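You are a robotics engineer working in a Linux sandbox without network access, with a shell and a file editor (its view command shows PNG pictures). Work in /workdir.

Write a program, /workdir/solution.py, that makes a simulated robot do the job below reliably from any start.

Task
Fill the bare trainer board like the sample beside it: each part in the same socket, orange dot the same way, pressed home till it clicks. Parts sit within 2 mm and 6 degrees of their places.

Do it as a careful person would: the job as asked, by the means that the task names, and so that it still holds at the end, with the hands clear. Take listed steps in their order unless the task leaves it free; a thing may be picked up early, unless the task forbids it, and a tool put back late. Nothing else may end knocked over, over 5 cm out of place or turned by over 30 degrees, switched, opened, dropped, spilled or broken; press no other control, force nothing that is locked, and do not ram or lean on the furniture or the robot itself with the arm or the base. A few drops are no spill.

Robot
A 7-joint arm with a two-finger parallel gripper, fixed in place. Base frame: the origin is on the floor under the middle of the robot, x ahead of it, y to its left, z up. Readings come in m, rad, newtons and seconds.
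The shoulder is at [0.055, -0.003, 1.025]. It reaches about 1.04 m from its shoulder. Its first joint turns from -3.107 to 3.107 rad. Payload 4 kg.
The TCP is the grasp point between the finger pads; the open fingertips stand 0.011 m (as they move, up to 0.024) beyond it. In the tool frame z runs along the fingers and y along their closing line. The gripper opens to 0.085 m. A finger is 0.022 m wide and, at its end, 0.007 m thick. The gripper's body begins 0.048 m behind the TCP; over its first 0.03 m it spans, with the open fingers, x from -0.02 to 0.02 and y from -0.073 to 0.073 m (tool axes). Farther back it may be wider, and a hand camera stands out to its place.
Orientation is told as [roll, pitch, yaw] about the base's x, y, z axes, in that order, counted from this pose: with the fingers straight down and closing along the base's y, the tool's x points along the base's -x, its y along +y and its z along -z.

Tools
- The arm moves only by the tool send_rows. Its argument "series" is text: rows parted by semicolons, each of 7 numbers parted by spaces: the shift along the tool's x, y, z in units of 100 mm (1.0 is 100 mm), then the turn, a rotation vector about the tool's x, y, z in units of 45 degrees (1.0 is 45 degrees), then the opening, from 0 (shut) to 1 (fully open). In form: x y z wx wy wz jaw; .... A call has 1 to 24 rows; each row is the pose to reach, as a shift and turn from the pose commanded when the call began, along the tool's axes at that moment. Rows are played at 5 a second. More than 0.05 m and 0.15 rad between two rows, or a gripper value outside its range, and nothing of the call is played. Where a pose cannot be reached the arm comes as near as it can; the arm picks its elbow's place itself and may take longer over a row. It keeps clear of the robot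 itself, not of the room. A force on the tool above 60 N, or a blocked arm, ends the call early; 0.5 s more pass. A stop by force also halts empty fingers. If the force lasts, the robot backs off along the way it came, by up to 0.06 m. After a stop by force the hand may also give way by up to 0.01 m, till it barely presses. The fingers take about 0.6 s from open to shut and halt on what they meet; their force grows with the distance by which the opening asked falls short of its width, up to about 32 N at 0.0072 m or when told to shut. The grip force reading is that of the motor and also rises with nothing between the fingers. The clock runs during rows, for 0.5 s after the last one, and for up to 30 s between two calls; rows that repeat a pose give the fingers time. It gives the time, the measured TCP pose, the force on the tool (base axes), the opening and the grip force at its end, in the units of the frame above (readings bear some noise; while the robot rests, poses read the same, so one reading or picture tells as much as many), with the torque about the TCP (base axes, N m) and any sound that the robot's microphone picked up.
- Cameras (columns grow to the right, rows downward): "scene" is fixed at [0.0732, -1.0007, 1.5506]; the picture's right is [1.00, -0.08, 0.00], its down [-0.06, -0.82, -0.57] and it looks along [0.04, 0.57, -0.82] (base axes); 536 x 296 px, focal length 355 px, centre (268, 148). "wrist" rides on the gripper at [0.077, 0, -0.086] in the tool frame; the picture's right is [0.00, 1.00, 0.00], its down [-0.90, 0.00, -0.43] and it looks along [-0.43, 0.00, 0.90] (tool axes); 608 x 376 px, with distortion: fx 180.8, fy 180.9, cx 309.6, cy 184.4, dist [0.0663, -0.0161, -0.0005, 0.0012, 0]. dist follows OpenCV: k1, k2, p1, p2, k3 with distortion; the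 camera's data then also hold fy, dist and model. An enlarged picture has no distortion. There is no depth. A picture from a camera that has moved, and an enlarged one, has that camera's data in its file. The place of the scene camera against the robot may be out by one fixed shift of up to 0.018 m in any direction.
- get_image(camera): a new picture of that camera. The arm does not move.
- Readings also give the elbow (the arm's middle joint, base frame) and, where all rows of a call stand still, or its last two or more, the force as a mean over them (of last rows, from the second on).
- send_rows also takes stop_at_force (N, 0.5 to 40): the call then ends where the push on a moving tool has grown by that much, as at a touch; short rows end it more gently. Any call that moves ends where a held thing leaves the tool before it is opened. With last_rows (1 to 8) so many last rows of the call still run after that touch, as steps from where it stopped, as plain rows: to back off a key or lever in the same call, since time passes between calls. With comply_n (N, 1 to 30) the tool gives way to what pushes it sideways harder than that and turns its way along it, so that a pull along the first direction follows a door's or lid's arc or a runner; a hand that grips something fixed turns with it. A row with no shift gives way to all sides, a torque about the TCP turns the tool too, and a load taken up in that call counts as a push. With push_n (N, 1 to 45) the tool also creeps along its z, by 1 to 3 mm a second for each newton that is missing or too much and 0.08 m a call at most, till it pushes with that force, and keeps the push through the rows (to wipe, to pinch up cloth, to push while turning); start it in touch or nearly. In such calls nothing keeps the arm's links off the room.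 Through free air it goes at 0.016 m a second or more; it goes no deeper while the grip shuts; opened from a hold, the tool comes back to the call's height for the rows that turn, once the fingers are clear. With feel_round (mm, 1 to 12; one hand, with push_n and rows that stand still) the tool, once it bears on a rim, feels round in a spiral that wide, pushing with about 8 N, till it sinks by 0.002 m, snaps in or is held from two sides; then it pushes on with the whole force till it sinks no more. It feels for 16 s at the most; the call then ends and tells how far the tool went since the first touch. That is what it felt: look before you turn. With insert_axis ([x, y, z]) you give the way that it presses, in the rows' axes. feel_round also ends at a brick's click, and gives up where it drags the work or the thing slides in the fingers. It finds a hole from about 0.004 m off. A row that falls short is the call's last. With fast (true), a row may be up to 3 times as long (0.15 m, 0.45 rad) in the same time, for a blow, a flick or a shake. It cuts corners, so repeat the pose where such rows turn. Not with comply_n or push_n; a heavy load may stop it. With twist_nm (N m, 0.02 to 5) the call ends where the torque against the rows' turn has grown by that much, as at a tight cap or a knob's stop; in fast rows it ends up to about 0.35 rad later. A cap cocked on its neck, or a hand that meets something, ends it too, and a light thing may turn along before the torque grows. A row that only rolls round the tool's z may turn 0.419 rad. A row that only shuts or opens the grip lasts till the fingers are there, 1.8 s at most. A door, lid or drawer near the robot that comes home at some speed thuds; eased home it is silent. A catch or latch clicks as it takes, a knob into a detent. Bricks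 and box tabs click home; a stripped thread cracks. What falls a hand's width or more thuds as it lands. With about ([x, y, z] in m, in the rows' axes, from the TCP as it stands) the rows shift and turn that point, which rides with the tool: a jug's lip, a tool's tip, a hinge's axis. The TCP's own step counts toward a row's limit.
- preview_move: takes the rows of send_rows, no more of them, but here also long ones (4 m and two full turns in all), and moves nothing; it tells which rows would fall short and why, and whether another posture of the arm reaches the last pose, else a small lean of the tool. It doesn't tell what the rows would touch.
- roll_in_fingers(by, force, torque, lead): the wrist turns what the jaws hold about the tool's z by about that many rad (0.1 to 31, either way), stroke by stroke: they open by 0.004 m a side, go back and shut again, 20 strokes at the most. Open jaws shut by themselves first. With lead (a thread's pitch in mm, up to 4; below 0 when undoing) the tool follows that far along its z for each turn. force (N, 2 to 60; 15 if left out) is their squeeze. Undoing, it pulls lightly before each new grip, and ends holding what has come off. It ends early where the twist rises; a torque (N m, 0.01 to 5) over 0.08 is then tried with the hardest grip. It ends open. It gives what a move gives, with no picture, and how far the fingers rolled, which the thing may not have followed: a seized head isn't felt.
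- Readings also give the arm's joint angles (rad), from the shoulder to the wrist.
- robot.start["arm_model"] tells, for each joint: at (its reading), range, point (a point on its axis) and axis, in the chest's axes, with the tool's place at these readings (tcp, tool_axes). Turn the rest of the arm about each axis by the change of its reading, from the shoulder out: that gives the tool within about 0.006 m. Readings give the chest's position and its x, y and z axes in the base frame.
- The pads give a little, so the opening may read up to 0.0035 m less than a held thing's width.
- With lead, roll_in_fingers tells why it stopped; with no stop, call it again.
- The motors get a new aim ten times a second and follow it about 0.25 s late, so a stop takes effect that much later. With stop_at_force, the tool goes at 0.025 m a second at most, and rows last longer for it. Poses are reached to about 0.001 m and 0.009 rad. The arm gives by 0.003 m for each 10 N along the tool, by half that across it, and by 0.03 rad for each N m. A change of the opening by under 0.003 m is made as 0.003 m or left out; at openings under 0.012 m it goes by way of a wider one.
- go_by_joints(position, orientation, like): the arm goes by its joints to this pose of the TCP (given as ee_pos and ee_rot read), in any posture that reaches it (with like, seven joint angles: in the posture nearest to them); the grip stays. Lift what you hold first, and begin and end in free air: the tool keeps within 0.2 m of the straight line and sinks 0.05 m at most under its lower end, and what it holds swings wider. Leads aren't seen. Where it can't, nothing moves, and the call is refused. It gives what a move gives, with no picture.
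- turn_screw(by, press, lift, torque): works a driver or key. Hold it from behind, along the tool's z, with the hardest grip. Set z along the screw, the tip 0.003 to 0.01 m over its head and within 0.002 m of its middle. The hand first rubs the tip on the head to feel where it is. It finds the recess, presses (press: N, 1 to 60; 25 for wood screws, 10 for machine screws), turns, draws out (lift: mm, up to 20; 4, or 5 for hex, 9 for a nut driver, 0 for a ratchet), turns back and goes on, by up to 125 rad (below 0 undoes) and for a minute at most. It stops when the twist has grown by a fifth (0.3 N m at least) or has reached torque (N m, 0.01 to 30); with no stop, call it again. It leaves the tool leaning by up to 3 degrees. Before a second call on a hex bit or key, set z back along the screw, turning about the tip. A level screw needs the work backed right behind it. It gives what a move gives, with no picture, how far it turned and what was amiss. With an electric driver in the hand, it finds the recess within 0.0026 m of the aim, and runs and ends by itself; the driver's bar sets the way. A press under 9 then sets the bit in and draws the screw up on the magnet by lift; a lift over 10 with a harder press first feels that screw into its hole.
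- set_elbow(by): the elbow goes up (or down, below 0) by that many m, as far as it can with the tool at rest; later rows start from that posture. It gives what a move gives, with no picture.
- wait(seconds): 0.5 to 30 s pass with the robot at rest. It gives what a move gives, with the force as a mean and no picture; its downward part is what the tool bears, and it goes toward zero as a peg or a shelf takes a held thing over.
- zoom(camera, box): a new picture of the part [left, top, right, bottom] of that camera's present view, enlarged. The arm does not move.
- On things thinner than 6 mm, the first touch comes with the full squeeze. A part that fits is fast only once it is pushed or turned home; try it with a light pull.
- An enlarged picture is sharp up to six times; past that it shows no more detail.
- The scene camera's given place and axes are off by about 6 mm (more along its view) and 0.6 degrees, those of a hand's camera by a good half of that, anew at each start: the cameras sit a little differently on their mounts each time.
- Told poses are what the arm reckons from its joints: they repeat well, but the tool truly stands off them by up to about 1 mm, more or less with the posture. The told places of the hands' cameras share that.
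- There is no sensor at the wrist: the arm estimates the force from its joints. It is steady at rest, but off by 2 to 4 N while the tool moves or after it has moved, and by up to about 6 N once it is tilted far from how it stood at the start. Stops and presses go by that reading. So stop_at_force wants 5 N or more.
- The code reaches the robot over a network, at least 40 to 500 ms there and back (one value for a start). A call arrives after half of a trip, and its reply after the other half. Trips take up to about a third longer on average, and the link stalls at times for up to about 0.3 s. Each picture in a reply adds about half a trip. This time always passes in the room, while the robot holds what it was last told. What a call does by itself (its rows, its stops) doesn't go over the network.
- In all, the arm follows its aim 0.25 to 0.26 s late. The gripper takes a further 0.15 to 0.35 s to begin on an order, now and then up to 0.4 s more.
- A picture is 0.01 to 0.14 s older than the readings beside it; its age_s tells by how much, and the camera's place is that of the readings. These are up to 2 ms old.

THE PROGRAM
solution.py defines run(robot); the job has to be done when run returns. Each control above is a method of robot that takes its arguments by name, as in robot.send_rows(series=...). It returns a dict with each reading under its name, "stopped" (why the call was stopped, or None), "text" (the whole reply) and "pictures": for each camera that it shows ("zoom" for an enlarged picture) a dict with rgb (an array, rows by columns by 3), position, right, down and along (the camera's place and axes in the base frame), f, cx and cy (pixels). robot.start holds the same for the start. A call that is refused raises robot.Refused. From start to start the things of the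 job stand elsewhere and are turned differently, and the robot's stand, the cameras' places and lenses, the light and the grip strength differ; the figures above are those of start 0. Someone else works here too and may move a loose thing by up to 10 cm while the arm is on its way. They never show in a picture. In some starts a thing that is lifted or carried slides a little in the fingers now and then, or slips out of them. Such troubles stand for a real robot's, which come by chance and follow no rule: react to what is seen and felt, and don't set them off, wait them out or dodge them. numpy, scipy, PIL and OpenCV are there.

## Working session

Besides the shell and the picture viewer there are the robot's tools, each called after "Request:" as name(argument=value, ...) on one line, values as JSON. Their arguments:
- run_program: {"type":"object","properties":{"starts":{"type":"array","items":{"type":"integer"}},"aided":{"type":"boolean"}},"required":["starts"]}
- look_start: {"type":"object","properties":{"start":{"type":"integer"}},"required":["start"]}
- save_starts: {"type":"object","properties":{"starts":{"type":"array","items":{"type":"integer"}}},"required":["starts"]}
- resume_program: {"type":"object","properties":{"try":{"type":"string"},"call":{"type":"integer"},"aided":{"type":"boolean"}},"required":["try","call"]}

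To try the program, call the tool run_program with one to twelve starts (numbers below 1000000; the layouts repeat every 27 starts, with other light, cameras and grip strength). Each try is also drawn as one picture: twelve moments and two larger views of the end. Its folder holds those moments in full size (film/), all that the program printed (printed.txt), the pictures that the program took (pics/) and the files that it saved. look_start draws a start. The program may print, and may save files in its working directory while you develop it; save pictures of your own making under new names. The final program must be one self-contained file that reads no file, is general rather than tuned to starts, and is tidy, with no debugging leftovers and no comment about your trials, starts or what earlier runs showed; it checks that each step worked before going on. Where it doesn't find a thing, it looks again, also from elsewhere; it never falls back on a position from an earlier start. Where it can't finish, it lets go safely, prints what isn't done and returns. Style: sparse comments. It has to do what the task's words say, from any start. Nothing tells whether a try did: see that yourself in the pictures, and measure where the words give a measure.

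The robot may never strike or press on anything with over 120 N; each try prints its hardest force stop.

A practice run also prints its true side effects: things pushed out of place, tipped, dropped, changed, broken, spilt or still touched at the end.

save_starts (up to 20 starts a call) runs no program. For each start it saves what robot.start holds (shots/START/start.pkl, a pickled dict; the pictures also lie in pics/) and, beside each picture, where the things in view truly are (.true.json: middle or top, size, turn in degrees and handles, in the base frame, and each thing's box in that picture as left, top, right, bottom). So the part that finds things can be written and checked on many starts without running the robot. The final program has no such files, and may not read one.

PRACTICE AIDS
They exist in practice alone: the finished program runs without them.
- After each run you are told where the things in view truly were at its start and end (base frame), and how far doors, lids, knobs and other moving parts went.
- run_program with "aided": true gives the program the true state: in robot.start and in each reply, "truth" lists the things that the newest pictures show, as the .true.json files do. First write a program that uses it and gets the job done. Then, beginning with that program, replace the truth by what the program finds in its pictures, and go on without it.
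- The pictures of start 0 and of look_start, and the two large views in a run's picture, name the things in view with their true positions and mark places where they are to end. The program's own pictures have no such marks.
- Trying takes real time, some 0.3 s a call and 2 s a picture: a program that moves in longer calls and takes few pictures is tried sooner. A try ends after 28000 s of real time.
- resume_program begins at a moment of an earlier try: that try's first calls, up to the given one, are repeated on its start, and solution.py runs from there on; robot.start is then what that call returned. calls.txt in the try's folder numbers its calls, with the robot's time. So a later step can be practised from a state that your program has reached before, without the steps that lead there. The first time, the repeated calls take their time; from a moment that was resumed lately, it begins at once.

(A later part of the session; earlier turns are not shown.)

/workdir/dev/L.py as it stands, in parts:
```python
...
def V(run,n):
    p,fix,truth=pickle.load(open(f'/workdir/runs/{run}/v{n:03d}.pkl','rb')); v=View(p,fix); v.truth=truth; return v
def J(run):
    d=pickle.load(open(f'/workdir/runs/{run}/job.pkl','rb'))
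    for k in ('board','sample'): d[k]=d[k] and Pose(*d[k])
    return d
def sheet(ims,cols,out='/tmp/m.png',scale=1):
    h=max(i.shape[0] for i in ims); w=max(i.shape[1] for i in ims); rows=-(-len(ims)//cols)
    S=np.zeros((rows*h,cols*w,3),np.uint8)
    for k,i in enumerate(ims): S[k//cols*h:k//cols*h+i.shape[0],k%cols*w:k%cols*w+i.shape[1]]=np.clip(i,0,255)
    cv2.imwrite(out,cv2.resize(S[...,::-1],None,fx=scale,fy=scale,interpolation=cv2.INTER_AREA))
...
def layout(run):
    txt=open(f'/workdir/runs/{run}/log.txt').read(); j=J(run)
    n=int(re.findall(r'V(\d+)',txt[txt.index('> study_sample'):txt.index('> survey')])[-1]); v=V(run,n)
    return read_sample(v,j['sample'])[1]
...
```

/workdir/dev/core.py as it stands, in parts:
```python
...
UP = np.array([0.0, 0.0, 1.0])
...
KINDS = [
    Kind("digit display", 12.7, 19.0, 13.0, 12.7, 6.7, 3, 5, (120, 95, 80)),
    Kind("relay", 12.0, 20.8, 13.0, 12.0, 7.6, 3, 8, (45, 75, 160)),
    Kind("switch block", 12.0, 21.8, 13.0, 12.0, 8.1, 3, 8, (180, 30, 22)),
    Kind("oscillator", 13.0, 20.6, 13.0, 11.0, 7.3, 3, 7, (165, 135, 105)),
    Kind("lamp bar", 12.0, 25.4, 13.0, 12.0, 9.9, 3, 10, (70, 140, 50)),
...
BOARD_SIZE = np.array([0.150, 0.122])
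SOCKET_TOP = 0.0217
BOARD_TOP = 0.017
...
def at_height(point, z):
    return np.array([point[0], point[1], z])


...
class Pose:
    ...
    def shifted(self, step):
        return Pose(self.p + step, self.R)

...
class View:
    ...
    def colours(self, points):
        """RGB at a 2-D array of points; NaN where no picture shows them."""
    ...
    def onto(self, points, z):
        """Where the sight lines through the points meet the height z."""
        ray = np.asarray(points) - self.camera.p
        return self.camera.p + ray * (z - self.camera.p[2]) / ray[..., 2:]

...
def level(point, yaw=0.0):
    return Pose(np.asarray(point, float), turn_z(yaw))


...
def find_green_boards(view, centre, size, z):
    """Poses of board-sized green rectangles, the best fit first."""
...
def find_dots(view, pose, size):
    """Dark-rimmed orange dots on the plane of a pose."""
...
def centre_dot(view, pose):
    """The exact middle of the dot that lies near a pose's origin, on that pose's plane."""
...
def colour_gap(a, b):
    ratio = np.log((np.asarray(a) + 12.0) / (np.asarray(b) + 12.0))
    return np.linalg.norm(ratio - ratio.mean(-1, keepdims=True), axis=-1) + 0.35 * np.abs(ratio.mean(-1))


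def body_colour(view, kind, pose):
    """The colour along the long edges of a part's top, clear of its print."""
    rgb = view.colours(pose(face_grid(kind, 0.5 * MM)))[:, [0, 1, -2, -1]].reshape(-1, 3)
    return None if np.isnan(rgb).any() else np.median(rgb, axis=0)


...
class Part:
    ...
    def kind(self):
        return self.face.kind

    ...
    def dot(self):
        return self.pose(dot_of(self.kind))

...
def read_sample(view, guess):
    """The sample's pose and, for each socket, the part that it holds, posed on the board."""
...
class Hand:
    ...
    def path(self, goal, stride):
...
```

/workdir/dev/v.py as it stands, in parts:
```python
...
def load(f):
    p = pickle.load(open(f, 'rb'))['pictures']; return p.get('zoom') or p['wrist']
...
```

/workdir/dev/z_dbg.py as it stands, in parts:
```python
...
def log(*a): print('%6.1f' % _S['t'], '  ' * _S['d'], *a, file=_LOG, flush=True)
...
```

View /tmp/m.png

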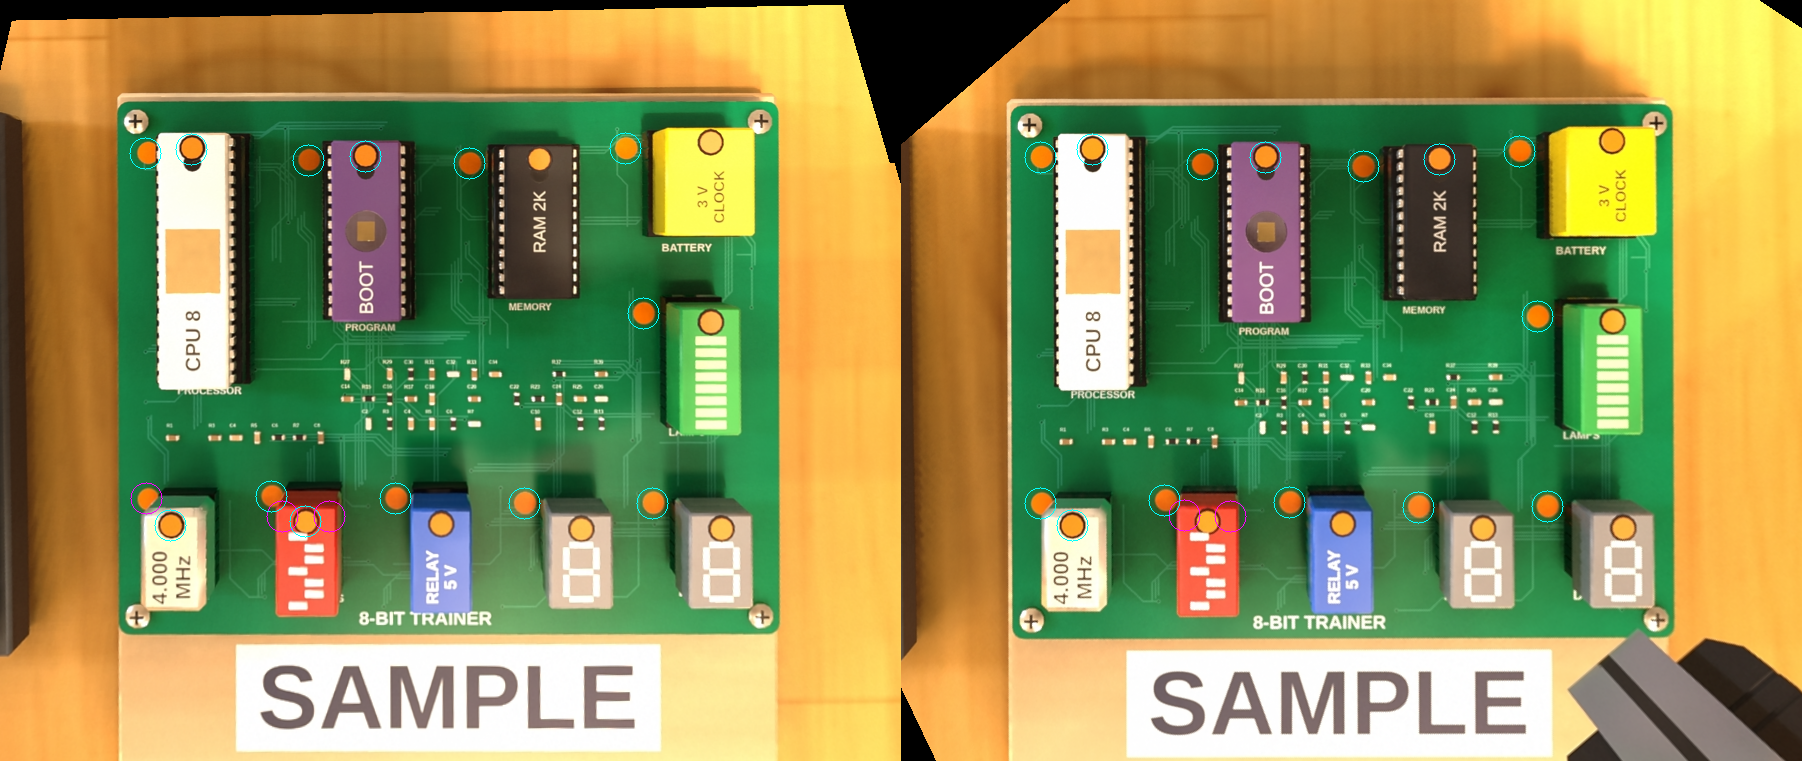

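```bash
cd /workdir/dev; sed -n 60,242p a_geo.py; cat b2_stray.py | sed -n 1,75p; grep -n "is_orange" b*.py d_job.py; ls ../shots 2>/dev/null | wc -l
```

```text
def wrap(angle):
    return (angle + np.pi) % (2 * np.pi) - np.pi


def turn(vector):
    return Rotation.from_rotvec(vector).as_matrix()


def turn_z(angle):
    return turn([0.0, 0.0, angle])


def heading(vector):
    return np.arctan2(vector[1], vector[0])


def at_height(point, z):
    return np.array([point[0], point[1], z])


def upright(yaw, lean=0.0):
    """The tool's axes with the fingers down; a forward lean raises the camera's side."""
    return turn_z(yaw) @ DOWN @ turn([0.0, lean, 0.0])


@dataclass
class Pose:
    p: np.ndarray
    R: np.ndarray

    def __matmul__(self, other):
        return Pose(self.p + self.R @ other.p, self.R @ other.R)

    def __call__(self, points):
        return np.asarray(points, float) @ self.R.T + self.p

    def inverse(self):
        return Pose(-self.R.T @ self.p, self.R.T)

    def nudged(self, step):
        return self @ Pose(np.asarray(step[:3], float), turn(step[3:6]))

    def shifted(self, step):
        return Pose(self.p + step, self.R)

    @property
    def yaw(self):
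        return heading(self.R[:, 1]) - np.pi / 2

    @property
    def tilt(self):
        return np.arccos(np.clip(self.R[2, 2], -1, 1))


CAMERA_MOUNT = Pose(np.array([0.0767, 0.0, -0.0861]), turn([0.0, -25.5 * DEG, 0.0]) @ turn_z(np.pi / 2))


def socket_centre(socket):
    return np.array([socket.x, socket.y, 0.0]) * MM


def socket_holes(sockets):
    return np.array([socket_centre(s) + np.array([side * s.rows, 2 * i + 1 - s.pins, 0]) * PITCH / 2
                     for s in sockets for side in (-1, 1) for i in range(s.pins)])


def dot_of(kind):
    return np.array([0.0, -kind.dot * MM, 0.0])


def outline(kind, margin=0.0):
    x, y = kind.width * MM / 2 + margin, kind.length * MM / 2 + margin
    return np.array([[a * x, b * y, z] for a in (-1, 1) for b in (-1, 1) for z in (0, -kind.height * MM)])


def camera_pose(picture):
    u, _, v = np.linalg.svd(np.array([picture[k] for k in ("right", "down", "along")], float).T)
    return Pose(np.array(picture["position"], float), u @ v)


def to_pixels(picture, local):
    xy = local[..., :2] / np.maximum(local[..., 2:], 1e-3)
    if picture.get("dist") is not None:
        r2 = np.minimum((xy ** 2).sum(-1, keepdims=True), 4.0)
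        xy = xy * (1 + picture["dist"][0] * r2 + picture["dist"][1] * r2 ** 2)
    return xy * picture["f"] + [picture["cx"], picture["cy"]]


class View:
    """Pictures taken from one place, with the correction of the camera's mount."""

    def __init__(self, pictures, fix=np.zeros(6)):
        self.pictures = pictures
        self.told = camera_pose(pictures[0])
        self.camera = self.told.nudged(fix)
        self.tool = self.told @ CAMERA_MOUNT.inverse()

    def colours(self, points):
        """RGB at a 2-D array of points; NaN where no picture shows them."""
        local = self.camera.inverse()(points)
        total = np.zeros(points.shape, np.float32)
        weight = np.zeros(points.shape[:2] + (1,), np.float32)
        for picture in self.pictures:
            uv = to_pixels(picture, local).astype(np.float32)
            h, w = picture["rgb"].shape[:2]
            inside = np.minimum(np.minimum(uv[..., 0], w - 1 - uv[..., 0]),
                                np.minimum(uv[..., 1], h - 1 - uv[..., 1]))
            share = np.clip(inside - 1, 0, 20)[..., None]
            if share.any():
                total += share * cv2.remap(picture["rgb"].astype(np.float32), uv, None, cv2.INTER_LINEAR)
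                weight += share
        return total / np.where(weight > 0, weight, np.nan)

    def onto(self, points, z):
        """Where the sight lines through the points meet the height z."""
        ray = np.asarray(points) - self.camera.p
        return self.camera.p + ray * (z - self.camera.p[2]) / ray[..., 2:]

    def clear_of_fingers(self, points):
        """Which points are seen ahead of the fingertips, where the hand cannot hide them."""
        ray = self.tool.inverse()(points) - CAMERA_MOUNT.p
        return CAMERA_MOUNT.p[0] + ray[..., 0] / ray[..., 2] * (TIP - CAMERA_MOUNT.p[2]) > FINGER_WIDTH / 2 + 4 * MM


class Plan:
    """A view redrawn to scale on the x-y plane of a pose."""

    def __init__(self, view, pose, size, step):
        self.pose, self.step = pose, step
        self.half = np.round(np.broadcast_to(size, 2) / step / 2).astype(int)
        x, y = np.meshgrid(np.arange(2 * self.half[0] + 1), np.arange(2 * self.half[1] + 1))
        rgb = view.colours(self.points(np.stack([x, y], -1)))
        self.seen = ~np.isnan(rgb[..., 0])
        self.rgb = np.nan_to_num(rgb)

    def points(self, pixels):
        xy = (np.asarray(pixels, float) - self.half) * self.step
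        return xy @ self.pose.R[:, :2].T + self.pose.p

    def pixels(self, points):
        return self.pose.inverse()(points)[..., :2] / self.step + self.half

    def blur(self, image, sigma):
        return cv2.GaussianBlur(image, (0, 0), sigma / self.step)

    def peaks(self, image, floor, apart):
        n = int(apart / self.step) * 2 + 1
        core = cv2.erode(self.seen.astype(np.uint8), np.ones((n, n)), borderValue=0) > 0
        y, x = np.nonzero((image >= cv2.dilate(image, np.ones((n, n)))) & (image > floor) & core)
        offsets = [(a - b) / np.minimum(2 * (a + b - 2 * image[y, x]), -1e-9)
                   for a, b in ((image[y, x - 1], image[y, x + 1]), (image[y - 1, x], image[y + 1, x]))]
        return np.stack([x + offsets[0], y + offsets[1]], -1)


def level(point, yaw=0.0):
    return Pose(np.asarray(point, float), turn_z(yaw))


def rectangle(pose, size, step=1.0):
    x, y = (np.linspace(-side / 2, side / 2, int(side / step) + 3) for side in np.broadcast_to(size, 2))
    return pose([[a, b, 0.0] for a in x for b in y])


def covers(pose, size, points):
    return (np.abs(pose.inverse()(points)[..., :2]) < np.asarray(size) / 2).all(-1)


def fingertip(opening):
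    """How far the fingertips stand beyond the TCP; they swing on links 57 mm long."""
    return TIP - 0.057 + np.sqrt(0.057 ** 2 - (opening / 2 - 0.0046) ** 2)


def hand_clearance(tool, width, opening, points):
    """How far the points stay outside the hand while its fingers move between a width and an opening."""
    boxes = [((-FINGER_WIDTH / 2, width / 2 - 0.002, -0.02),
              (FINGER_WIDTH / 2, opening / 2 + FINGER_THICKNESS, fingertip(width))),
             ((-0.02, -1.0, -0.08), (0.02, 0.045 + opening / 3, -0.016)),
             ((-0.046, -1.0, -0.4), (0.046, 0.046, -0.078)),
             ((0.0, -1.0, -0.12), (0.1, 0.03, -0.07))]
    local = tool.inverse()(points)
    local[:, 1] = np.abs(local[:, 1])
    return min(np.maximum(low - local, local - high).max(1).min() for low, high in boxes)


def body(kind):
    """The corners of a part without its pins."""
    levels = ((kind.face, 0.0), (kind.width, 4.0), (kind.width, kind.height - PIN / MM))
    return np.array([[a * w / 2, b * kind.length / 2, -z] for a in (-1, 1) for b in (-1, 1) for w, z in levels]) * MM


def filling(kind, count):
    """Points spread evenly through a part's body."""
    cells = (np.array(list(np.ndindex(count, count, count))) + 0.5) / count
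    return (cells - [0.5, 0.5, 1.0]) * body_size(kind)


def body_size(kind):
    return np.array([kind.width * MM, kind.length * MM, kind.height * MM - PIN])


def socket_top(board, socket, step=1.0):
    return rectangle(board @ level(socket_centre(socket)), np.array([socket.rows + 1, socket.pins]) * PITCH, step)


def block(top, depth):
    return np.vstack([top, top - UP * depth])


class Evidence:
    """How far each pixel of a view speaks for a certain part, or for the known things behind it."""

    def __init__(self, view, centre, size, face, board, others, fixtures):
        self.view, self.plan = view, Plan(view, level(centre), size, 0.5 * MM)
        plan = self.plan
        rgb = plan.blur(cv2.morphologyEx(plan.rgb, cv2.MORPH_OPEN, np.ones((4, 4))), 0.3 * MM)
        top = board.shifted(UP * (BOARD_TOP - SOCKET_TOP))
        solid = self.shade([block(rectangle(top, BOARD_SIZE + 0.002), BOARD_TOP)])
        green = self.shade([rectangle(top, BOARD_SIZE - 0.006)])
        sockets = self.shade([block(socket_top(board, socket), SOCKET_TOP - BOARD_TOP) for socket in SOCKETS])
        old = np.zeros(plan.seen.shape, np.uint8)
        for pixel in self.pixels(fixtures[np.abs(fixtures - centre).max(1) < size]):
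            cv2.circle(old, (int(pixel[0]), int(pixel[1])), 10, 1, -1)
        old = (old > 0) & ~solid
        parts = [self.shade([part.pose(body(part.kind))]) for part in others]
        taken = np.any([sockets, old, ~plan.seen, *parts], axis=0)
        areas = [(~solid, ~solid & ~taken), (green, green & ~taken), (solid & ~green, solid & ~green & ~taken)]
        behind = [(area, np.median(rgb[pure], axis=0)) for area, pure in areas if pure.sum() > 40]
        behind += [(sockets, BLACK)] + [(area, c) for area, part in zip(parts, others) for c in part.face.colours]
        other = np.full(plan.seen.shape, 1.0)
        for area, colour in behind:
            area = cv2.dilate(area.astype(np.uint8), np.ones((7, 7))) > 0
            other[area] = np.minimum(other[area], colour_gap(rgb[area], colour))
        own = np.min([colour_gap(rgb, colour) for colour in face.colours], axis=0)
        most = np.clip((1.15 - own) / 0.3, 0, 1) * ~old
        self.body = (np.clip((other - np.minimum(own, 0.6)) / 0.25, -1, most) * plan.seen).astype(np.float32)
        gap = colour_gap(plan.rgb, face.dot_colour)
        self.dot = np.clip((np.minimum(own, other).clip(0.2, 0.6) - gap) / 0.2, -0.3, 1) * plan.seen
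        self.dot = plan.blur(self.dot.astype(np.float32), 0.5 * MM)

    def pixels(self, points):
        plan = self.plan
        return (self.view.onto(points, plan.pose.p[2]) - plan.pose.p)[..., :2] / plan.step + plan.half

    def shade(self, solids):
        mask = np.zeros(self.plan.seen.shape, np.uint8)
        for points in solids:
            cv2.fillConvexPoly(mask, cv2.convexHull((self.pixels(points) * 8).astype(np.int32)), 1, shift=3)
        return mask > 0

    def at(self, image, points):
        return cv2.remap(image, self.pixels(points).astype(np.float32), None, cv2.INTER_LINEAR)

    def for_body(self, points):
        return self.body[self.shade([points])].sum() * (self.plan.step / MM) ** 2

    def for_dot(self, part):
        sight = self.view.camera.p - part.dot
b_vis.py:87:def is_orange(rgb):
b_vis.py:104:    score = np.sort(drops, axis=0)[:6].mean(0) / (core[..., 0] + 10) * is_orange(core)
14
```

```bash
cd /workdir/dev; cat > S.py <<'E'
from L import *
import glob,os
def sample_views():
    """(run, view, true sample pose at socket top)"""
    for d in sorted(glob.glob('/workdir/runs/0*_start*')):
        run=os.path.basename(d)
        if int(run[:3])<8 or not os.path.exists(d+'/job.pkl'): continue
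        try:
            txt=open(d+'/log.txt').read(); a=txt.index('> study_sample'); j=J(run)
        except Exception: continue
        b=txt.index('> survey') if '> survey' in txt else txt.index('! study_sample')
        ns=[int(n) for n,k in re.findall(r'V(\d+) (\d+)',txt[a:b]) if int(k)>2][:3]
        if not ns: continue
        bench=j['board'].p[2]-SOCKET_TOP
        for n in ns:
            v=V(run,n); c=v.onto(v.camera.p+v.camera.R[:,2]*0.2-0.0*UP,bench)
            g=find_green_boards(v,at_height(v.tool.p,bench),0.4,bench+BOARD_TOP)
            if g: yield run,n,v,g[0].shifted(UP*(SOCKET_TOP-BOARD_TOP))
E
cat > t33.py <<'E'
from S import *
import core
core.is_orange=lambda rgb:(rgb[...,0]>60)&(rgb[...,1]>0.3*rgb[...,0])&(rgb[...,1]<0.92*rgb[...,0])&(rgb[...,2]<0.65*rgb[...,0])
seen=set()
for run,n,v,g in sample_views():
    st=run[4:]
    if st in seen and '77' not in st: continue
    seen.add(st)
    f=read_sample(v,g)
    if not f: print(run,n,'FAIL'); continue
    D=np.array([p.face.dot_colour for p in f[1]]); gaps=[colour_gap(p.face.colour,p.kind.colour) for p in f[1]]
    print(run,n,'r %3.0f-%3.0f g/r %.2f-%.2f b/r %.2f-%.2f'%(D[:,0].min(),D[:,0].max(),(D[:,1]/D[:,0]).min(),(D[:,1]/D[:,0]).max(),(D[:,2]/D[:,0]).min(),(D[:,2]/D[:,0]).max()),'maxgap %.2f'%max(gaps),[p.kind.name for p in f[1]]==[KINDS[i].name for i in (0,0,1,2,3,4,5,6,7,8)],'white',f[1][9].face.colour)
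E
timeout 560 python3 t33.py
```

```text
011_start0 7 r 190-235 g/r 0.47-0.52 b/r 0.09-0.19 maxgap 0.50 True white [193.23 175.66 151.7 ]
011_start5 7 r 191-241 g/r 0.50-0.58 b/r 0.10-0.28 maxgap 0.95 True white [201.07 190.46 174.02]
012_start1 7 FAIL
012_start2 7 FAIL
012_start3 7 r 184-255 g/r 0.46-0.52 b/r 0.08-0.17 maxgap 0.53 True white [216.9  192.88 166.74]
012_start4 7 r 159-235 g/r 0.45-0.50 b/r 0.08-0.18 maxgap 0.57 True white [200.84 176.1  150.49]
012_start6 7 r 184-255 g/r 0.48-0.56 b/r 0.09-0.22 maxgap 0.83 True white [197.85 183.2  160.05]
012_start7 7 r 154-238 g/r 0.46-0.51 b/r 0.08-0.17 maxgap 0.70 True white [217.69 195.2  161.94]
012_start8 7 r 162-252 g/r 0.44-0.48 b/r 0.07-0.17 maxgap 0.52 True white [193.98 165.   144.65]
012_start9 7 r 205-255 g/r 0.46-0.54 b/r 0.09-0.20 maxgap 0.71 True white [212.62 189.65 165.63]
013_start10 7 r 178-254 g/r 0.45-0.52 b/r 0.08-0.22 maxgap 0.57 True white [209.04 183.87 158.44]
013_start11 7 r 226-255 g/r 0.50-0.60 b/r 0.11-0.27 maxgap 0.69 True white [250.49 237.57 201.85]
013_start12 7 r 146-213 g/r 0.46-0.51 b/r 0.07-0.15 maxgap 0.39 True white [167.   152.   129.17]
013_start13 7 r 200-254 g/r 0.45-0.51 b/r 0.08-0.20 maxgap 0.61 True white [231.71 200.83 165.71]
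017_start54 7 r 216-255 g/r 0.48-0.57 b/r 0.09-0.28 maxgap 0.98 True white [226.95 203.56 176.78]
017_start55 7 r 174-238 g/r 0.46-0.54 b/r 0.07-0.24 maxgap 0.57 True white [202.45 181.53 150.74]
017_start56 7 r 199-251 g/r 0.48-0.54 b/r 0.10-0.22 maxgap 0.59 True white [221.11 205.48 181.5 ]
017_start58 7 r 188-255 g/r 0.48-0.57 b/r 0.10-0.28 maxgap 0.69 True white [228.08 209.56 186.29]
017_start60 7 r 205-247 g/r 0.48-0.55 b/r 0.11-0.25 maxgap 0.65 True white [240.64 220.75 199.08]
017_start62 7 r 169-253 g/r 0.45-0.50 b/r 0.08-0.20 maxgap 0.50 True white [199.56 174.85 151.59]
017_start63 7 FAIL
017_start64 7 r 195-255 g/r 0.46-0.53 b/r 0.10-0.22 maxgap 0.56 True white [229.78 205.61 183.45]
017_start65 7 r 196-255 g/r 0.44-0.55 b/r 0.08-0.22 maxgap 0.76 True white [226.32 195.52 162.6 ]
017_start66 7 r 150-230 g/r 0.45-0.50 b/r 0.06-0.19 maxgap 0.57 True white [183.48 160.21 135.44]
018_start36 7 r 163-209 g/r 0.46-0.53 b/r 0.08-0.22 maxgap 0.79 True white [190.37 171.49 146.52]
018_start38 7 r 149-239 g/r 0.43-0.48 b/r 0.06-0.16 maxgap 0.59 True white [192.51 164.69 135.78]
018_start40 7 FAIL
020_start14 8 r 205-255 g/r 0.47-0.50 b/r 0.10-0.19 maxgap 0.57 True white [242.68 216.72 188.89]
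021_start41 8 r 177-233 g/r 0.45-0.48 b/r 0.08-0.15 maxgap 0.48 True white [190.37 166.36 143.48]
021_start42 7 FAIL
021_start43 7 r 190-251 g/r 0.46-0.50 b/r 0.09-0.18 maxgap 0.59 True white [229.15 202.96 173.82]
021_start44 8 r 163-237 g/r 0.46-0.51 b/r 0.08-0.21 maxgap 0.53 True white [179.78 161.21 142.72]
021_start45 7 FAIL
021_start46 7 r 182-255 g/r 0.48-0.57 b/r 0.09-0.23 maxgap 0.80 True white [213.71 200.19 175.34]
021_start47 7 r 165-251 g/r 0.45-0.49 b/r 0.07-0.14 maxgap 0.41 True white [198.36 172.84 145.69]
021_start48 7 FAIL
021_start49 7 FAIL
021_start50 7 r 230-255 g/r 0.45-0.62 b/r 0.10-0.24 maxgap 0.84 True white [248.21 216.73 192.46]
022_start68 7 r 190-251 g/r 0.48-0.57 b/r 0.09-0.29 maxgap 0.98 True white [208.69 194.8  176.99]
022_start69 7 r 178-254 g/r 0.47-0.54 b/r 0.07-0.23 maxgap 0.83 True white [196.38 175.96 151.91]
022_start70 8 r 146-212 g/r 0.47-0.50 b/r 0.07-0.17 maxgap 0.52 True white [188.72 170.66 143.45]
022_start71 7 r 188-251 g/r 0.47-0.55 b/r 0.09-0.26 maxgap 0.88 True white [232.01 208.01 181.75]
022_start72 7 r 172-255 g/r 0.45-0.53 b/r 0.08-0.24 maxgap 0.60 True white [207.16 184.72 161.28]
022_start73 7 r 255-255 g/r 0.47-0.67 b/r 0.10-0.35 maxgap 0.86 True white [254.64 254.14 217.35]
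022_start74 7 FAIL
022_start75 7 r 158-243 g/r 0.45-0.50 b/r 0.08-0.19 maxgap 0.60 True white [194.92 170.74 148.43]
022_start77 7 FAIL
022_start77 8 r 255-255 g/r 0.59-0.75 b/r 0.13-0.28 maxgap 0.76 True white [254.78 254.7  254.55]
022_start77 9 FAIL
```

```bash
cd /workdir/dev; python3 - <<'E'
s=open('S.py').read()
s=s.replace("            if g: yield","            g=[p for p in g if np.linalg.norm((p.p-j['board'].p)[:2])>0.06]\n            if g: yield")
open('S.py','w').write(s)
E
cat > t34.py <<'E'
from L import *
import core
core.is_orange=lambda rgb:(rgb[...,0]>60)&(rgb[...,1]>0.3*rgb[...,0])&(rgb[...,1]<0.92*rgb[...,0])&(rgb[...,2]<0.65*rgb[...,0])
run='022_start77'; j=J(run); bench=j['board'].p[2]-SOCKET_TOP
v=V(run,8); g=find_green_boards(v,np.array([-0.085,-0.46,0]),0.3,bench+BOARD_TOP)[0].shifted(UP*(SOCKET_TOP-BOARD_TOP))
B,lay=read_sample(v,g)
for n in (7,8,9):
    v=V(run,n)
    plane=B.shifted(UP*0.0095)
    raw=find_dots(v,plane,BOARD_SIZE+0.03)
    for p in lay:
        P=Part(p.face,B@p.pose); d=np.linalg.norm(v.onto(raw,P.dot[2])-P.dot,axis=1).min()
        c=centre_dot(v,level(P.dot))
        col=body_colour(v,p.kind,P.pose)
        print(n,p.kind.name.ljust(15),'%.1f'%(d*1e3),None if c is None else (c-P.dot)[:2]*1e3,v.colours(P.dot[None,None])[0,0],col,'%.2f'%colour_gap(col,p.kind.colour))
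E
python3 t34.py
```

```text
7 digit display   0.3 [0.06 0.31] [254.62 200.56  85.51] [226.44 197.99 171.91] 0.30
7 digit display   0.2 [0.03 0.33] [254.44 197.6   83.16] [232.56 203.   176.04] 0.31
7 relay           0.2 [-0.01  0.2 ] [254.29 179.52  59.45] [144.78 157.28 231.74] 0.71
7 switch block    0.1 [-0.04  0.16] [255.   171.31  48.84] [254.95  98.14  71.6 ] 0.75
7 oscillator      0.1 [-0.12  0.06] [254.51 157.36  36.43] [254.95 254.51 210.22] 0.36
7 lamp bar        0.2 [0.11 0.26] [255.   185.85  83.31] [114.06 219.37 101.05] 0.31
7 battery module  0.3 [0.11 0.27] [254.44 211.4   98.05] [254.93 254.9   90.18] 1.25
7 black chip      0.3 [0.09 0.31] [253.92 181.92  63.71] [72.35 57.88 46.75] 0.21
7 purple chip     0.1 [0.1  0.04] [255.   142.07  35.  ] [136.07  86.13 125.29] 0.28
7 white chip      0.1 [ 0.01 -0.03] [255. 150.  31.] [254.81 254.76 246.33] 0.35
8 digit display   0.0 [-0.01  0.08] [254.09 186.39  69.58] [208.26 182.24 159.  ] 0.28
8 digit display   0.0 [-0.01  0.1 ] [255.   191.53  66.77] [211.42 185.85 162.42] 0.29
8 relay           0.0 [-0.02  0.02] [254.72 178.05  50.12] [130.78 151.93 234.23] 0.62
8 switch block    0.1 [-0.05  0.03] [254.83 177.12  48.29] [254.77  99.78  71.75] 0.76
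8 oscillator      0.2 [-0.07 -0.09] [254.95 162.8   38.88] [254.9  254.83 227.53] 0.42
8 lamp bar        0.0 [ 0.01 -0.01] [254.39 185.48  53.03] [100.82 214.8   94.51] 0.31
8 battery module  0.1 [ 0.05 -0.06] [254.98 173.91  33.  ] [254.97 254.55  28.22] 0.43
8 black chip      0.1 [0.13 0.02] [255.   149.84  39.08] [55.99 45.89 38.86] 0.17
8 purple chip     0.1 [0.1  0.02] [255.   151.16  36.69] [157.59  99.19 140.65] 0.32
8 white chip      0.1 [-0.01 -0.13] [254.41 169.17  32.23] [254.77 254.68 254.56] 0.38
9 digit display   0.6 [-0.37  0.59] [255.   207.72  95.77] [238.47 207.37 180.34] 0.32
9 digit display   0.6 [-0.26  0.58] [255.   202.16  88.18] [237.66 206.68 180.39] 0.32
9 relay           0.5 [-0.22  0.47] [254.96 174.16  53.04] [121.55 144.17 226.18] 0.58
9 switch block    0.4 [-0.17  0.47] [254.98 175.44  46.22] [254.61  89.28  61.86] 0.65
9 oscillator      0.3 [-0.17  0.33] [254.16 177.59  41.79] [255.   254.68 223.81] 0.41
9 lamp bar        0.5 [-0.38  0.35] [254.99 215.97 104.14] [148.97 254.8  125.03] 0.40
9 battery module  0.4 [-0.34  0.19] [255.   203.41  97.48] [254.83 254.82  93.81] 1.29
9 black chip      0.4 [-0.2   0.34] [254.97 221.24 104.61] [97.78 79.62 63.37] 0.31
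9 purple chip     0.4 [-0.21  0.31] [254.17 161.57  42.92] [161.85 101.37 141.91] 0.33
9 white chip      0.4 [-0.24  0.22] [255.   149.5   37.54] [254.95 254.79 246.05] 0.35
```

Request:
save_starts(starts=[77,73,108,109,110,111,112,113,114,115,116,117,118,119,120,121,122,123,124,125])

```text
shots/77: start.pkl, pics/000_scene.true.json, pics/000_wrist.true.json
shots/73: start.pkl, pics/000_scene.true.json, pics/000_wrist.true.json
shots/108: start.pkl, pics/000_scene.true.json, pics/000_wrist.true.json
shots/109: start.pkl, pics/000_scene.true.json, pics/000_wrist.true.json
shots/110: start.pkl, pics/000_scene.true.json, pics/000_wrist.true.json
shots/111: start.pkl, pics/000_scene.true.json, pics/000_wrist.true.json
shots/112: start.pkl, pics/000_scene.true.json, pics/000_wrist.true.json
shots/113: start.pkl, pics/000_scene.true.json, pics/000_wrist.true.json
shots/114: start.pkl, pics/000_scene.true.json, pics/000_wrist.true.json
shots/115: start.pkl, pics/000_scene.true.json, pics/000_wrist.true.json
shots/116: start.pkl, pics/000_scene.true.json, pics/000_wrist.true.json
shots/117: start.pkl, pics/000_scene.true.json, pics/000_wrist.true.json
shots/118: start.pkl, pics/000_scene.true.json, pics/000_wrist.true.json
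shots/119: start.pkl, pics/000_scene.true.json, pics/000_wrist.true.json
shots/120: start.pkl, pics/000_scene.true.json, pics/000_wrist.true.json
shots/121: start.pkl, pics/000_scene.true.json, pics/000_wrist.true.json
shots/122: start.pkl, pics/000_scene.true.json, pics/000_wrist.true.json
shots/123: start.pkl, pics/000_scene.true.json, pics/000_wrist.true.json
shots/124: start.pkl, pics/000_scene.true.json, pics/000_wrist.true.json
shots/125: start.pkl, pics/000_scene.true.json, pics/000_wrist.true.json
```

```bash
cd /workdir/dev; cat > t35.py <<'E'
from L import *
import glob,os,sys
rows=[]
for d in glob.glob('/workdir/shots/*'):
    n=int(os.path.basename(d)); s=pickle.load(open(d+'/start.pkl','rb'))
    w=s['pictures']['wrist']['rgb'].astype(np.float32); sc=s['pictures']['scene']['rgb'].astype(np.float32)
    rows.append((n,w,sc))
rows.sort(key=lambda r:r[0])
ims=[]
for n,w,sc in rows:
    if n in (77,73) or n>=108:
        a=cv2.resize(w,(304,188),interpolation=cv2.INTER_AREA).astype(np.uint8); cv2.putText(a,str(n),(3,16),0,0.6,(0,255,255),2); ims.append(a)
sheet(ims[:20],5)
E
python3 t35.py
```

```text
(no output)
```

View /tmp/m.png

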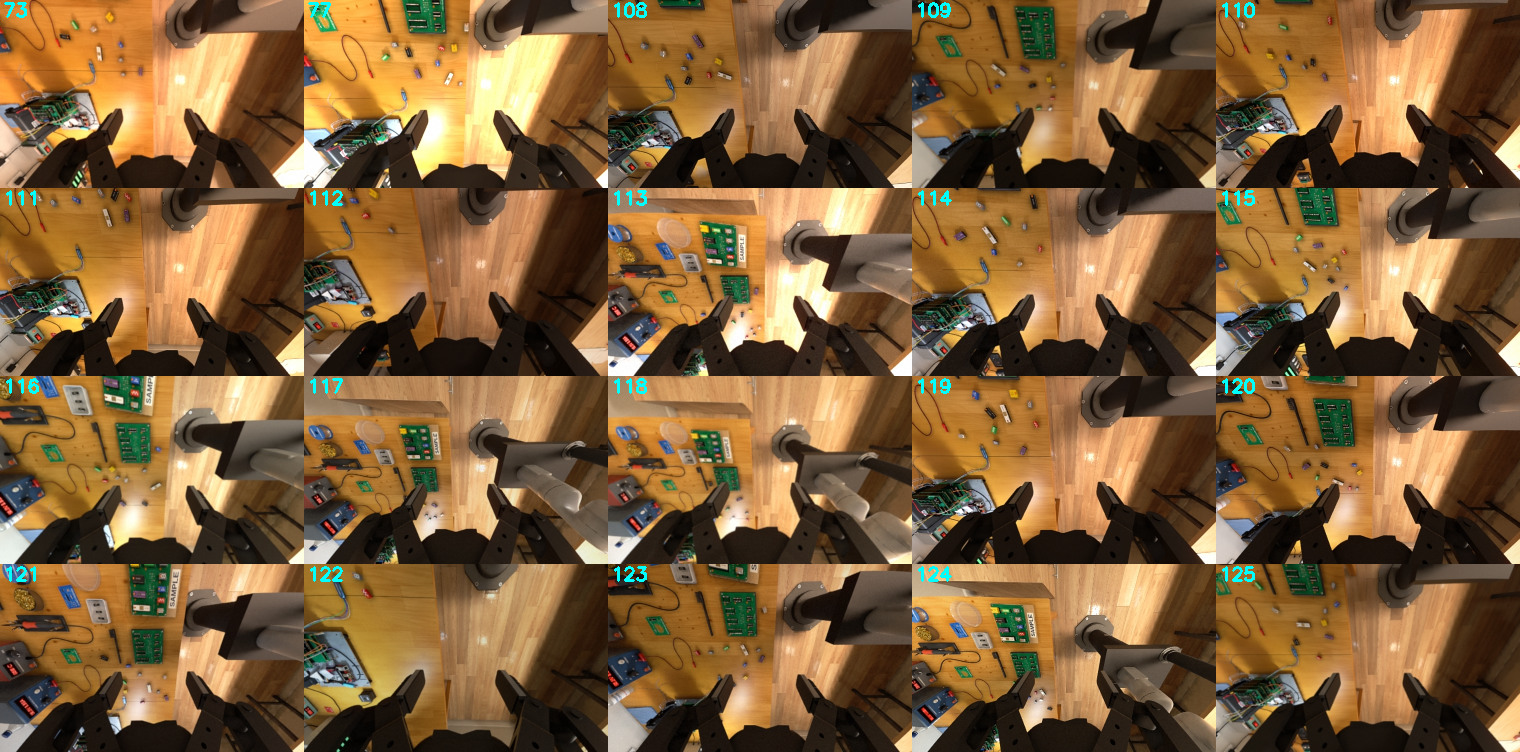

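Request:
save_starts(starts=[135,136,137,138,139,140,141,142,143,144,145,146,147,148,149,150,151,152,153,154])

```text
shots/135: start.pkl, pics/000_scene.true.json, pics/000_wrist.true.json
shots/136: start.pkl, pics/000_scene.true.json, pics/000_wrist.true.json
shots/137: start.pkl, pics/000_scene.true.json, pics/000_wrist.true.json
shots/138: start.pkl, pics/000_scene.true.json, pics/000_wrist.true.json
shots/139: start.pkl, pics/000_scene.true.json, pics/000_wrist.true.json
shots/140: start.pkl, pics/000_scene.true.json, pics/000_wrist.true.json
shots/141: start.pkl, pics/000_scene.true.json, pics/000_wrist.true.json
shots/142: start.pkl, pics/000_scene.true.json, pics/000_wrist.true.json
shots/143: start.pkl, pics/000_scene.true.json, pics/000_wrist.true.json
shots/144: start.pkl, pics/000_scene.true.json, pics/000_wrist.true.json
shots/145: start.pkl, pics/000_scene.true.json, pics/000_wrist.true.json
shots/146: start.pkl, pics/000_scene.true.json, pics/000_wrist.true.json
shots/147: start.pkl, pics/000_scene.true.json, pics/000_wrist.true.json
shots/148: start.pkl, pics/000_scene.true.json, pics/000_wrist.true.json
shots/149: start.pkl, pics/000_scene.true.json, pics/000_wrist.true.json
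shots/150: start.pkl, pics/000_scene.true.json, pics/000_wrist.true.json
shots/151: start.pkl, pics/000_scene.true.json, pics/000_wrist.true.json
shots/152: start.pkl, pics/000_scene.true.json, pics/000_wrist.true.json
shots/153: start.pkl, pics/000_scene.true.json, pics/000_wrist.true.json
shots/154: start.pkl, pics/000_scene.true.json, pics/000_wrist.true.json
```

Request:
save_starts(starts=[155,156,157,158,162,163,164,165,166,167,168,169,170,171,172,173,174,175,176,177])

```text
shots/155: start.pkl, pics/000_scene.true.json, pics/000_wrist.true.json
shots/156: start.pkl, pics/000_scene.true.json, pics/000_wrist.true.json
shots/157: start.pkl, pics/000_scene.true.json, pics/000_wrist.true.json
shots/158: start.pkl, pics/000_scene.true.json, pics/000_wrist.true.json
shots/162: start.pkl, pics/000_scene.true.json, pics/000_wrist.true.json
shots/163: start.pkl, pics/000_scene.true.json, pics/000_wrist.true.json
shots/164: start.pkl, pics/000_scene.true.json, pics/000_wrist.true.json
shots/165: start.pkl, pics/000_scene.true.json, pics/000_wrist.true.json
shots/166: start.pkl, pics/000_scene.true.json, pics/000_wrist.true.json
shots/167: start.pkl, pics/000_scene.true.json, pics/000_wrist.true.json
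shots/168: start.pkl, pics/000_scene.true.json, pics/000_wrist.true.json
shots/169: start.pkl, pics/000_scene.true.json, pics/000_wrist.true.json
shots/170: start.pkl, pics/000_scene.true.json, pics/000_wrist.true.json
shots/171: start.pkl, pics/000_scene.true.json, pics/000_wrist.true.json
shots/172: start.pkl, pics/000_scene.true.json, pics/000_wrist.true.json
shots/173: start.pkl, pics/000_scene.true.json, pics/000_wrist.true.json
shots/174: start.pkl, pics/000_scene.true.json, pics/000_wrist.true.json
shots/175: start.pkl, pics/000_scene.true.json, pics/000_wrist.true.json
shots/176: start.pkl, pics/000_scene.true.json, pics/000_wrist.true.json
shots/177: start.pkl, pics/000_scene.true.json, pics/000_wrist.true.json
```

Request:
save_starts(starts=[178,179,180,181,182,183,184,185,189,190,191,192,193,194,195,196,197,198,199,200])

```text
shots/178: start.pkl, pics/000_scene.true.json, pics/000_wrist.true.json
shots/179: start.pkl, pics/000_scene.true.json, pics/000_wrist.true.json
shots/180: start.pkl, pics/000_scene.true.json, pics/000_wrist.true.json
shots/181: start.pkl, pics/000_scene.true.json, pics/000_wrist.true.json
shots/182: start.pkl, pics/000_scene.true.json, pics/000_wrist.true.json
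shots/183: start.pkl, pics/000_scene.true.json, pics/000_wrist.true.json
shots/184: start.pkl, pics/000_scene.true.json, pics/000_wrist.true.json
shots/185: start.pkl, pics/000_scene.true.json, pics/000_wrist.true.json
shots/189: start.pkl, pics/000_scene.true.json, pics/000_wrist.true.json
shots/190: start.pkl, pics/000_scene.true.json, pics/000_wrist.true.json
shots/191: start.pkl, pics/000_scene.true.json, pics/000_wrist.true.json
shots/192: start.pkl, pics/000_scene.true.json, pics/000_wrist.true.json
shots/193: start.pkl, pics/000_scene.true.json, pics/000_wrist.true.json
shots/194: start.pkl, pics/000_scene.true.json, pics/000_wrist.true.json
shots/195: start.pkl, pics/000_scene.true.json, pics/000_wrist.true.json
shots/196: start.pkl, pics/000_scene.true.json, pics/000_wrist.true.json
shots/197: start.pkl, pics/000_scene.true.json, pics/000_wrist.true.json
shots/198: start.pkl, pics/000_scene.true.json, pics/000_wrist.true.json
shots/199: start.pkl, pics/000_scene.true.json, pics/000_wrist.true.json
shots/200: start.pkl, pics/000_scene.true.json, pics/000_wrist.true.json
```

Request:
save_starts(starts=[201,202,203,204,205,206,207,208,209,210,211,212,216,217,218,219,220,221,222,223])

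```text
shots/201: start.pkl, pics/000_scene.true.json, pics/000_wrist.true.json
shots/202: start.pkl, pics/000_scene.true.json, pics/000_wrist.true.json
shots/203: start.pkl, pics/000_scene.true.json, pics/000_wrist.true.json
shots/204: start.pkl, pics/000_scene.true.json, pics/000_wrist.true.json
shots/205: start.pkl, pics/000_scene.true.json, pics/000_wrist.true.json
shots/206: start.pkl, pics/000_scene.true.json, pics/000_wrist.true.json
shots/207: start.pkl, pics/000_scene.true.json, pics/000_wrist.true.json
shots/208: start.pkl, pics/000_scene.true.json, pics/000_wrist.true.json
shots/209: start.pkl, pics/000_scene.true.json, pics/000_wrist.true.json
shots/210: start.pkl, pics/000_scene.true.json, pics/000_wrist.true.json
shots/211: start.pkl, pics/000_scene.true.json, pics/000_wrist.true.json
shots/212: start.pkl, pics/000_scene.true.json, pics/000_wrist.true.json
shots/216: start.pkl, pics/000_scene.true.json, pics/000_wrist.true.json
shots/217: start.pkl, pics/000_scene.true.json, pics/000_wrist.true.json
shots/218: start.pkl, pics/000_scene.true.json, pics/000_wrist.true.json
shots/219: start.pkl, pics/000_scene.true.json, pics/000_wrist.true.json
shots/220: start.pkl, pics/000_scene.true.json, pics/000_wrist.true.json
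shots/221: start.pkl, pics/000_scene.true.json, pics/000_wrist.true.json
shots/222: start.pkl, pics/000_scene.true.json, pics/000_wrist.true.json
shots/223: start.pkl, pics/000_scene.true.json, pics/000_wrist.true.json
```

Request:
save_starts(starts=[224,225,226,227,228,229,230,231,232,233,234,235,236,237,238,239,243,244,245,246])

```text
shots/224: start.pkl, pics/000_scene.true.json, pics/000_wrist.true.json
shots/225: start.pkl, pics/000_scene.true.json, pics/000_wrist.true.json
shots/226: start.pkl, pics/000_scene.true.json, pics/000_wrist.true.json
shots/227: start.pkl, pics/000_scene.true.json, pics/000_wrist.true.json
shots/228: start.pkl, pics/000_scene.true.json, pics/000_wrist.true.json
shots/229: start.pkl, pics/000_scene.true.json, pics/000_wrist.true.json
shots/230: start.pkl, pics/000_scene.true.json, pics/000_wrist.true.json
shots/231: start.pkl, pics/000_scene.true.json, pics/000_wrist.true.json
shots/232: start.pkl, pics/000_scene.true.json, pics/000_wrist.true.json
shots/233: start.pkl, pics/000_scene.true.json, pics/000_wrist.true.json
shots/234: start.pkl, pics/000_scene.true.json, pics/000_wrist.true.json
shots/235: start.pkl, pics/000_scene.true.json, pics/000_wrist.true.json
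shots/236: start.pkl, pics/000_scene.true.json, pics/000_wrist.true.json
shots/237: start.pkl, pics/000_scene.true.json, pics/000_wrist.true.json
shots/238: start.pkl, pics/000_scene.true.json, pics/000_wrist.true.json
shots/239: start.pkl, pics/000_scene.true.json, pics/000_wrist.true.json
shots/243: start.pkl, pics/000_scene.true.json, pics/000_wrist.true.json
shots/244: start.pkl, pics/000_scene.true.json, pics/000_wrist.true.json
shots/245: start.pkl, pics/000_scene.true.json, pics/000_wrist.true.json
shots/246: start.pkl, pics/000_scene.true.json, pics/000_wrist.true.json
```

Request:
save_starts(starts=[247,248,249,250,251,252,253,254,255,256,257,258,259,260,261,262,263,264,265,266])

```text
shots/247: start.pkl, pics/000_scene.true.json, pics/000_wrist.true.json
shots/248: start.pkl, pics/000_scene.true.json, pics/000_wrist.true.json
shots/249: start.pkl, pics/000_scene.true.json, pics/000_wrist.true.json
shots/250: start.pkl, pics/000_scene.true.json, pics/000_wrist.true.json
shots/251: start.pkl, pics/000_scene.true.json, pics/000_wrist.true.json
shots/252: start.pkl, pics/000_scene.true.json, pics/000_wrist.true.json
shots/253: start.pkl, pics/000_scene.true.json, pics/000_wrist.true.json
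shots/254: start.pkl, pics/000_scene.true.json, pics/000_wrist.true.json
shots/255: start.pkl, pics/000_scene.true.json, pics/000_wrist.true.json
shots/256: start.pkl, pics/000_scene.true.json, pics/000_wrist.true.json
shots/257: start.pkl, pics/000_scene.true.json, pics/000_wrist.true.json
shots/258: start.pkl, pics/000_scene.true.json, pics/000_wrist.true.json
shots/259: start.pkl, pics/000_scene.true.json, pics/000_wrist.true.json
shots/260: start.pkl, pics/000_scene.true.json, pics/000_wrist.true.json
shots/261: start.pkl, pics/000_scene.true.json, pics/000_wrist.true.json
shots/262: start.pkl, pics/000_scene.true.json, pics/000_wrist.true.json
shots/263: start.pkl, pics/000_scene.true.json, pics/000_wrist.true.json
shots/264: start.pkl, pics/000_scene.true.json, pics/000_wrist.true.json
shots/265: start.pkl, pics/000_scene.true.json, pics/000_wrist.true.json
shots/266: start.pkl, pics/000_scene.true.json, pics/000_wrist.true.json
```

Request:
save_starts(starts=[270,271,272,273,274,275,276,277,278,279,280,281,282,283,284,285,286,287,288,289])

```text
shots/270: start.pkl, pics/000_scene.true.json, pics/000_wrist.true.json
shots/271: start.pkl, pics/000_scene.true.json, pics/000_wrist.true.json
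shots/272: start.pkl, pics/000_scene.true.json, pics/000_wrist.true.json
shots/273: start.pkl, pics/000_scene.true.json, pics/000_wrist.true.json
shots/274: start.pkl, pics/000_scene.true.json, pics/000_wrist.true.json
shots/275: start.pkl, pics/000_scene.true.json, pics/000_wrist.true.json
shots/276: start.pkl, pics/000_scene.true.json, pics/000_wrist.true.json
shots/277: start.pkl, pics/000_scene.true.json, pics/000_wrist.true.json
shots/278: start.pkl, pics/000_scene.true.json, pics/000_wrist.true.json
shots/279: start.pkl, pics/000_scene.true.json, pics/000_wrist.true.json
shots/280: start.pkl, pics/000_scene.true.json, pics/000_wrist.true.json
shots/281: start.pkl, pics/000_scene.true.json, pics/000_wrist.true.json
shots/282: start.pkl, pics/000_scene.true.json, pics/000_wrist.true.json
shots/283: start.pkl, pics/000_scene.true.json, pics/000_wrist.true.json
shots/284: start.pkl, pics/000_scene.true.json, pics/000_wrist.true.json
shots/285: start.pkl, pics/000_scene.true.json, pics/000_wrist.true.json
shots/286: start.pkl, pics/000_scene.true.json, pics/000_wrist.true.json
shots/287: start.pkl, pics/000_scene.true.json, pics/000_wrist.true.json
shots/288: start.pkl, pics/000_scene.true.json, pics/000_wrist.true.json
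shots/289: start.pkl, pics/000_scene.true.json, pics/000_wrist.true.json
```

Request:
save_starts(starts=[290,291,292,293,297,298,299,300,301,302,303,304,305,306,307,308,309,310,311,312])

```text
shots/290: start.pkl, pics/000_scene.true.json, pics/000_wrist.true.json
shots/291: start.pkl, pics/000_scene.true.json, pics/000_wrist.true.json
shots/292: start.pkl, pics/000_scene.true.json, pics/000_wrist.true.json
shots/293: start.pkl, pics/000_scene.true.json, pics/000_wrist.true.json
shots/297: start.pkl, pics/000_scene.true.json, pics/000_wrist.true.json
shots/298: start.pkl, pics/000_scene.true.json, pics/000_wrist.true.json
shots/299: start.pkl, pics/000_scene.true.json, pics/000_wrist.true.json
shots/300: start.pkl, pics/000_scene.true.json, pics/000_wrist.true.json
shots/301: start.pkl, pics/000_scene.true.json, pics/000_wrist.true.json
shots/302: start.pkl, pics/000_scene.true.json, pics/000_wrist.true.json
shots/303: start.pkl, pics/000_scene.true.json, pics/000_wrist.true.json
shots/304: start.pkl, pics/000_scene.true.json, pics/000_wrist.true.json
shots/305: start.pkl, pics/000_scene.true.json, pics/000_wrist.true.json
shots/306: start.pkl, pics/000_scene.true.json, pics/000_wrist.true.json
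shots/307: start.pkl, pics/000_scene.true.json, pics/000_wrist.true.json
shots/308: start.pkl, pics/000_scene.true.json, pics/000_wrist.true.json
shots/309: start.pkl, pics/000_scene.true.json, pics/000_wrist.true.json
shots/310: start.pkl, pics/000_scene.true.json, pics/000_wrist.true.json
shots/311: start.pkl, pics/000_scene.true.json, pics/000_wrist.true.json
shots/312: start.pkl, pics/000_scene.true.json, pics/000_wrist.true.json
```

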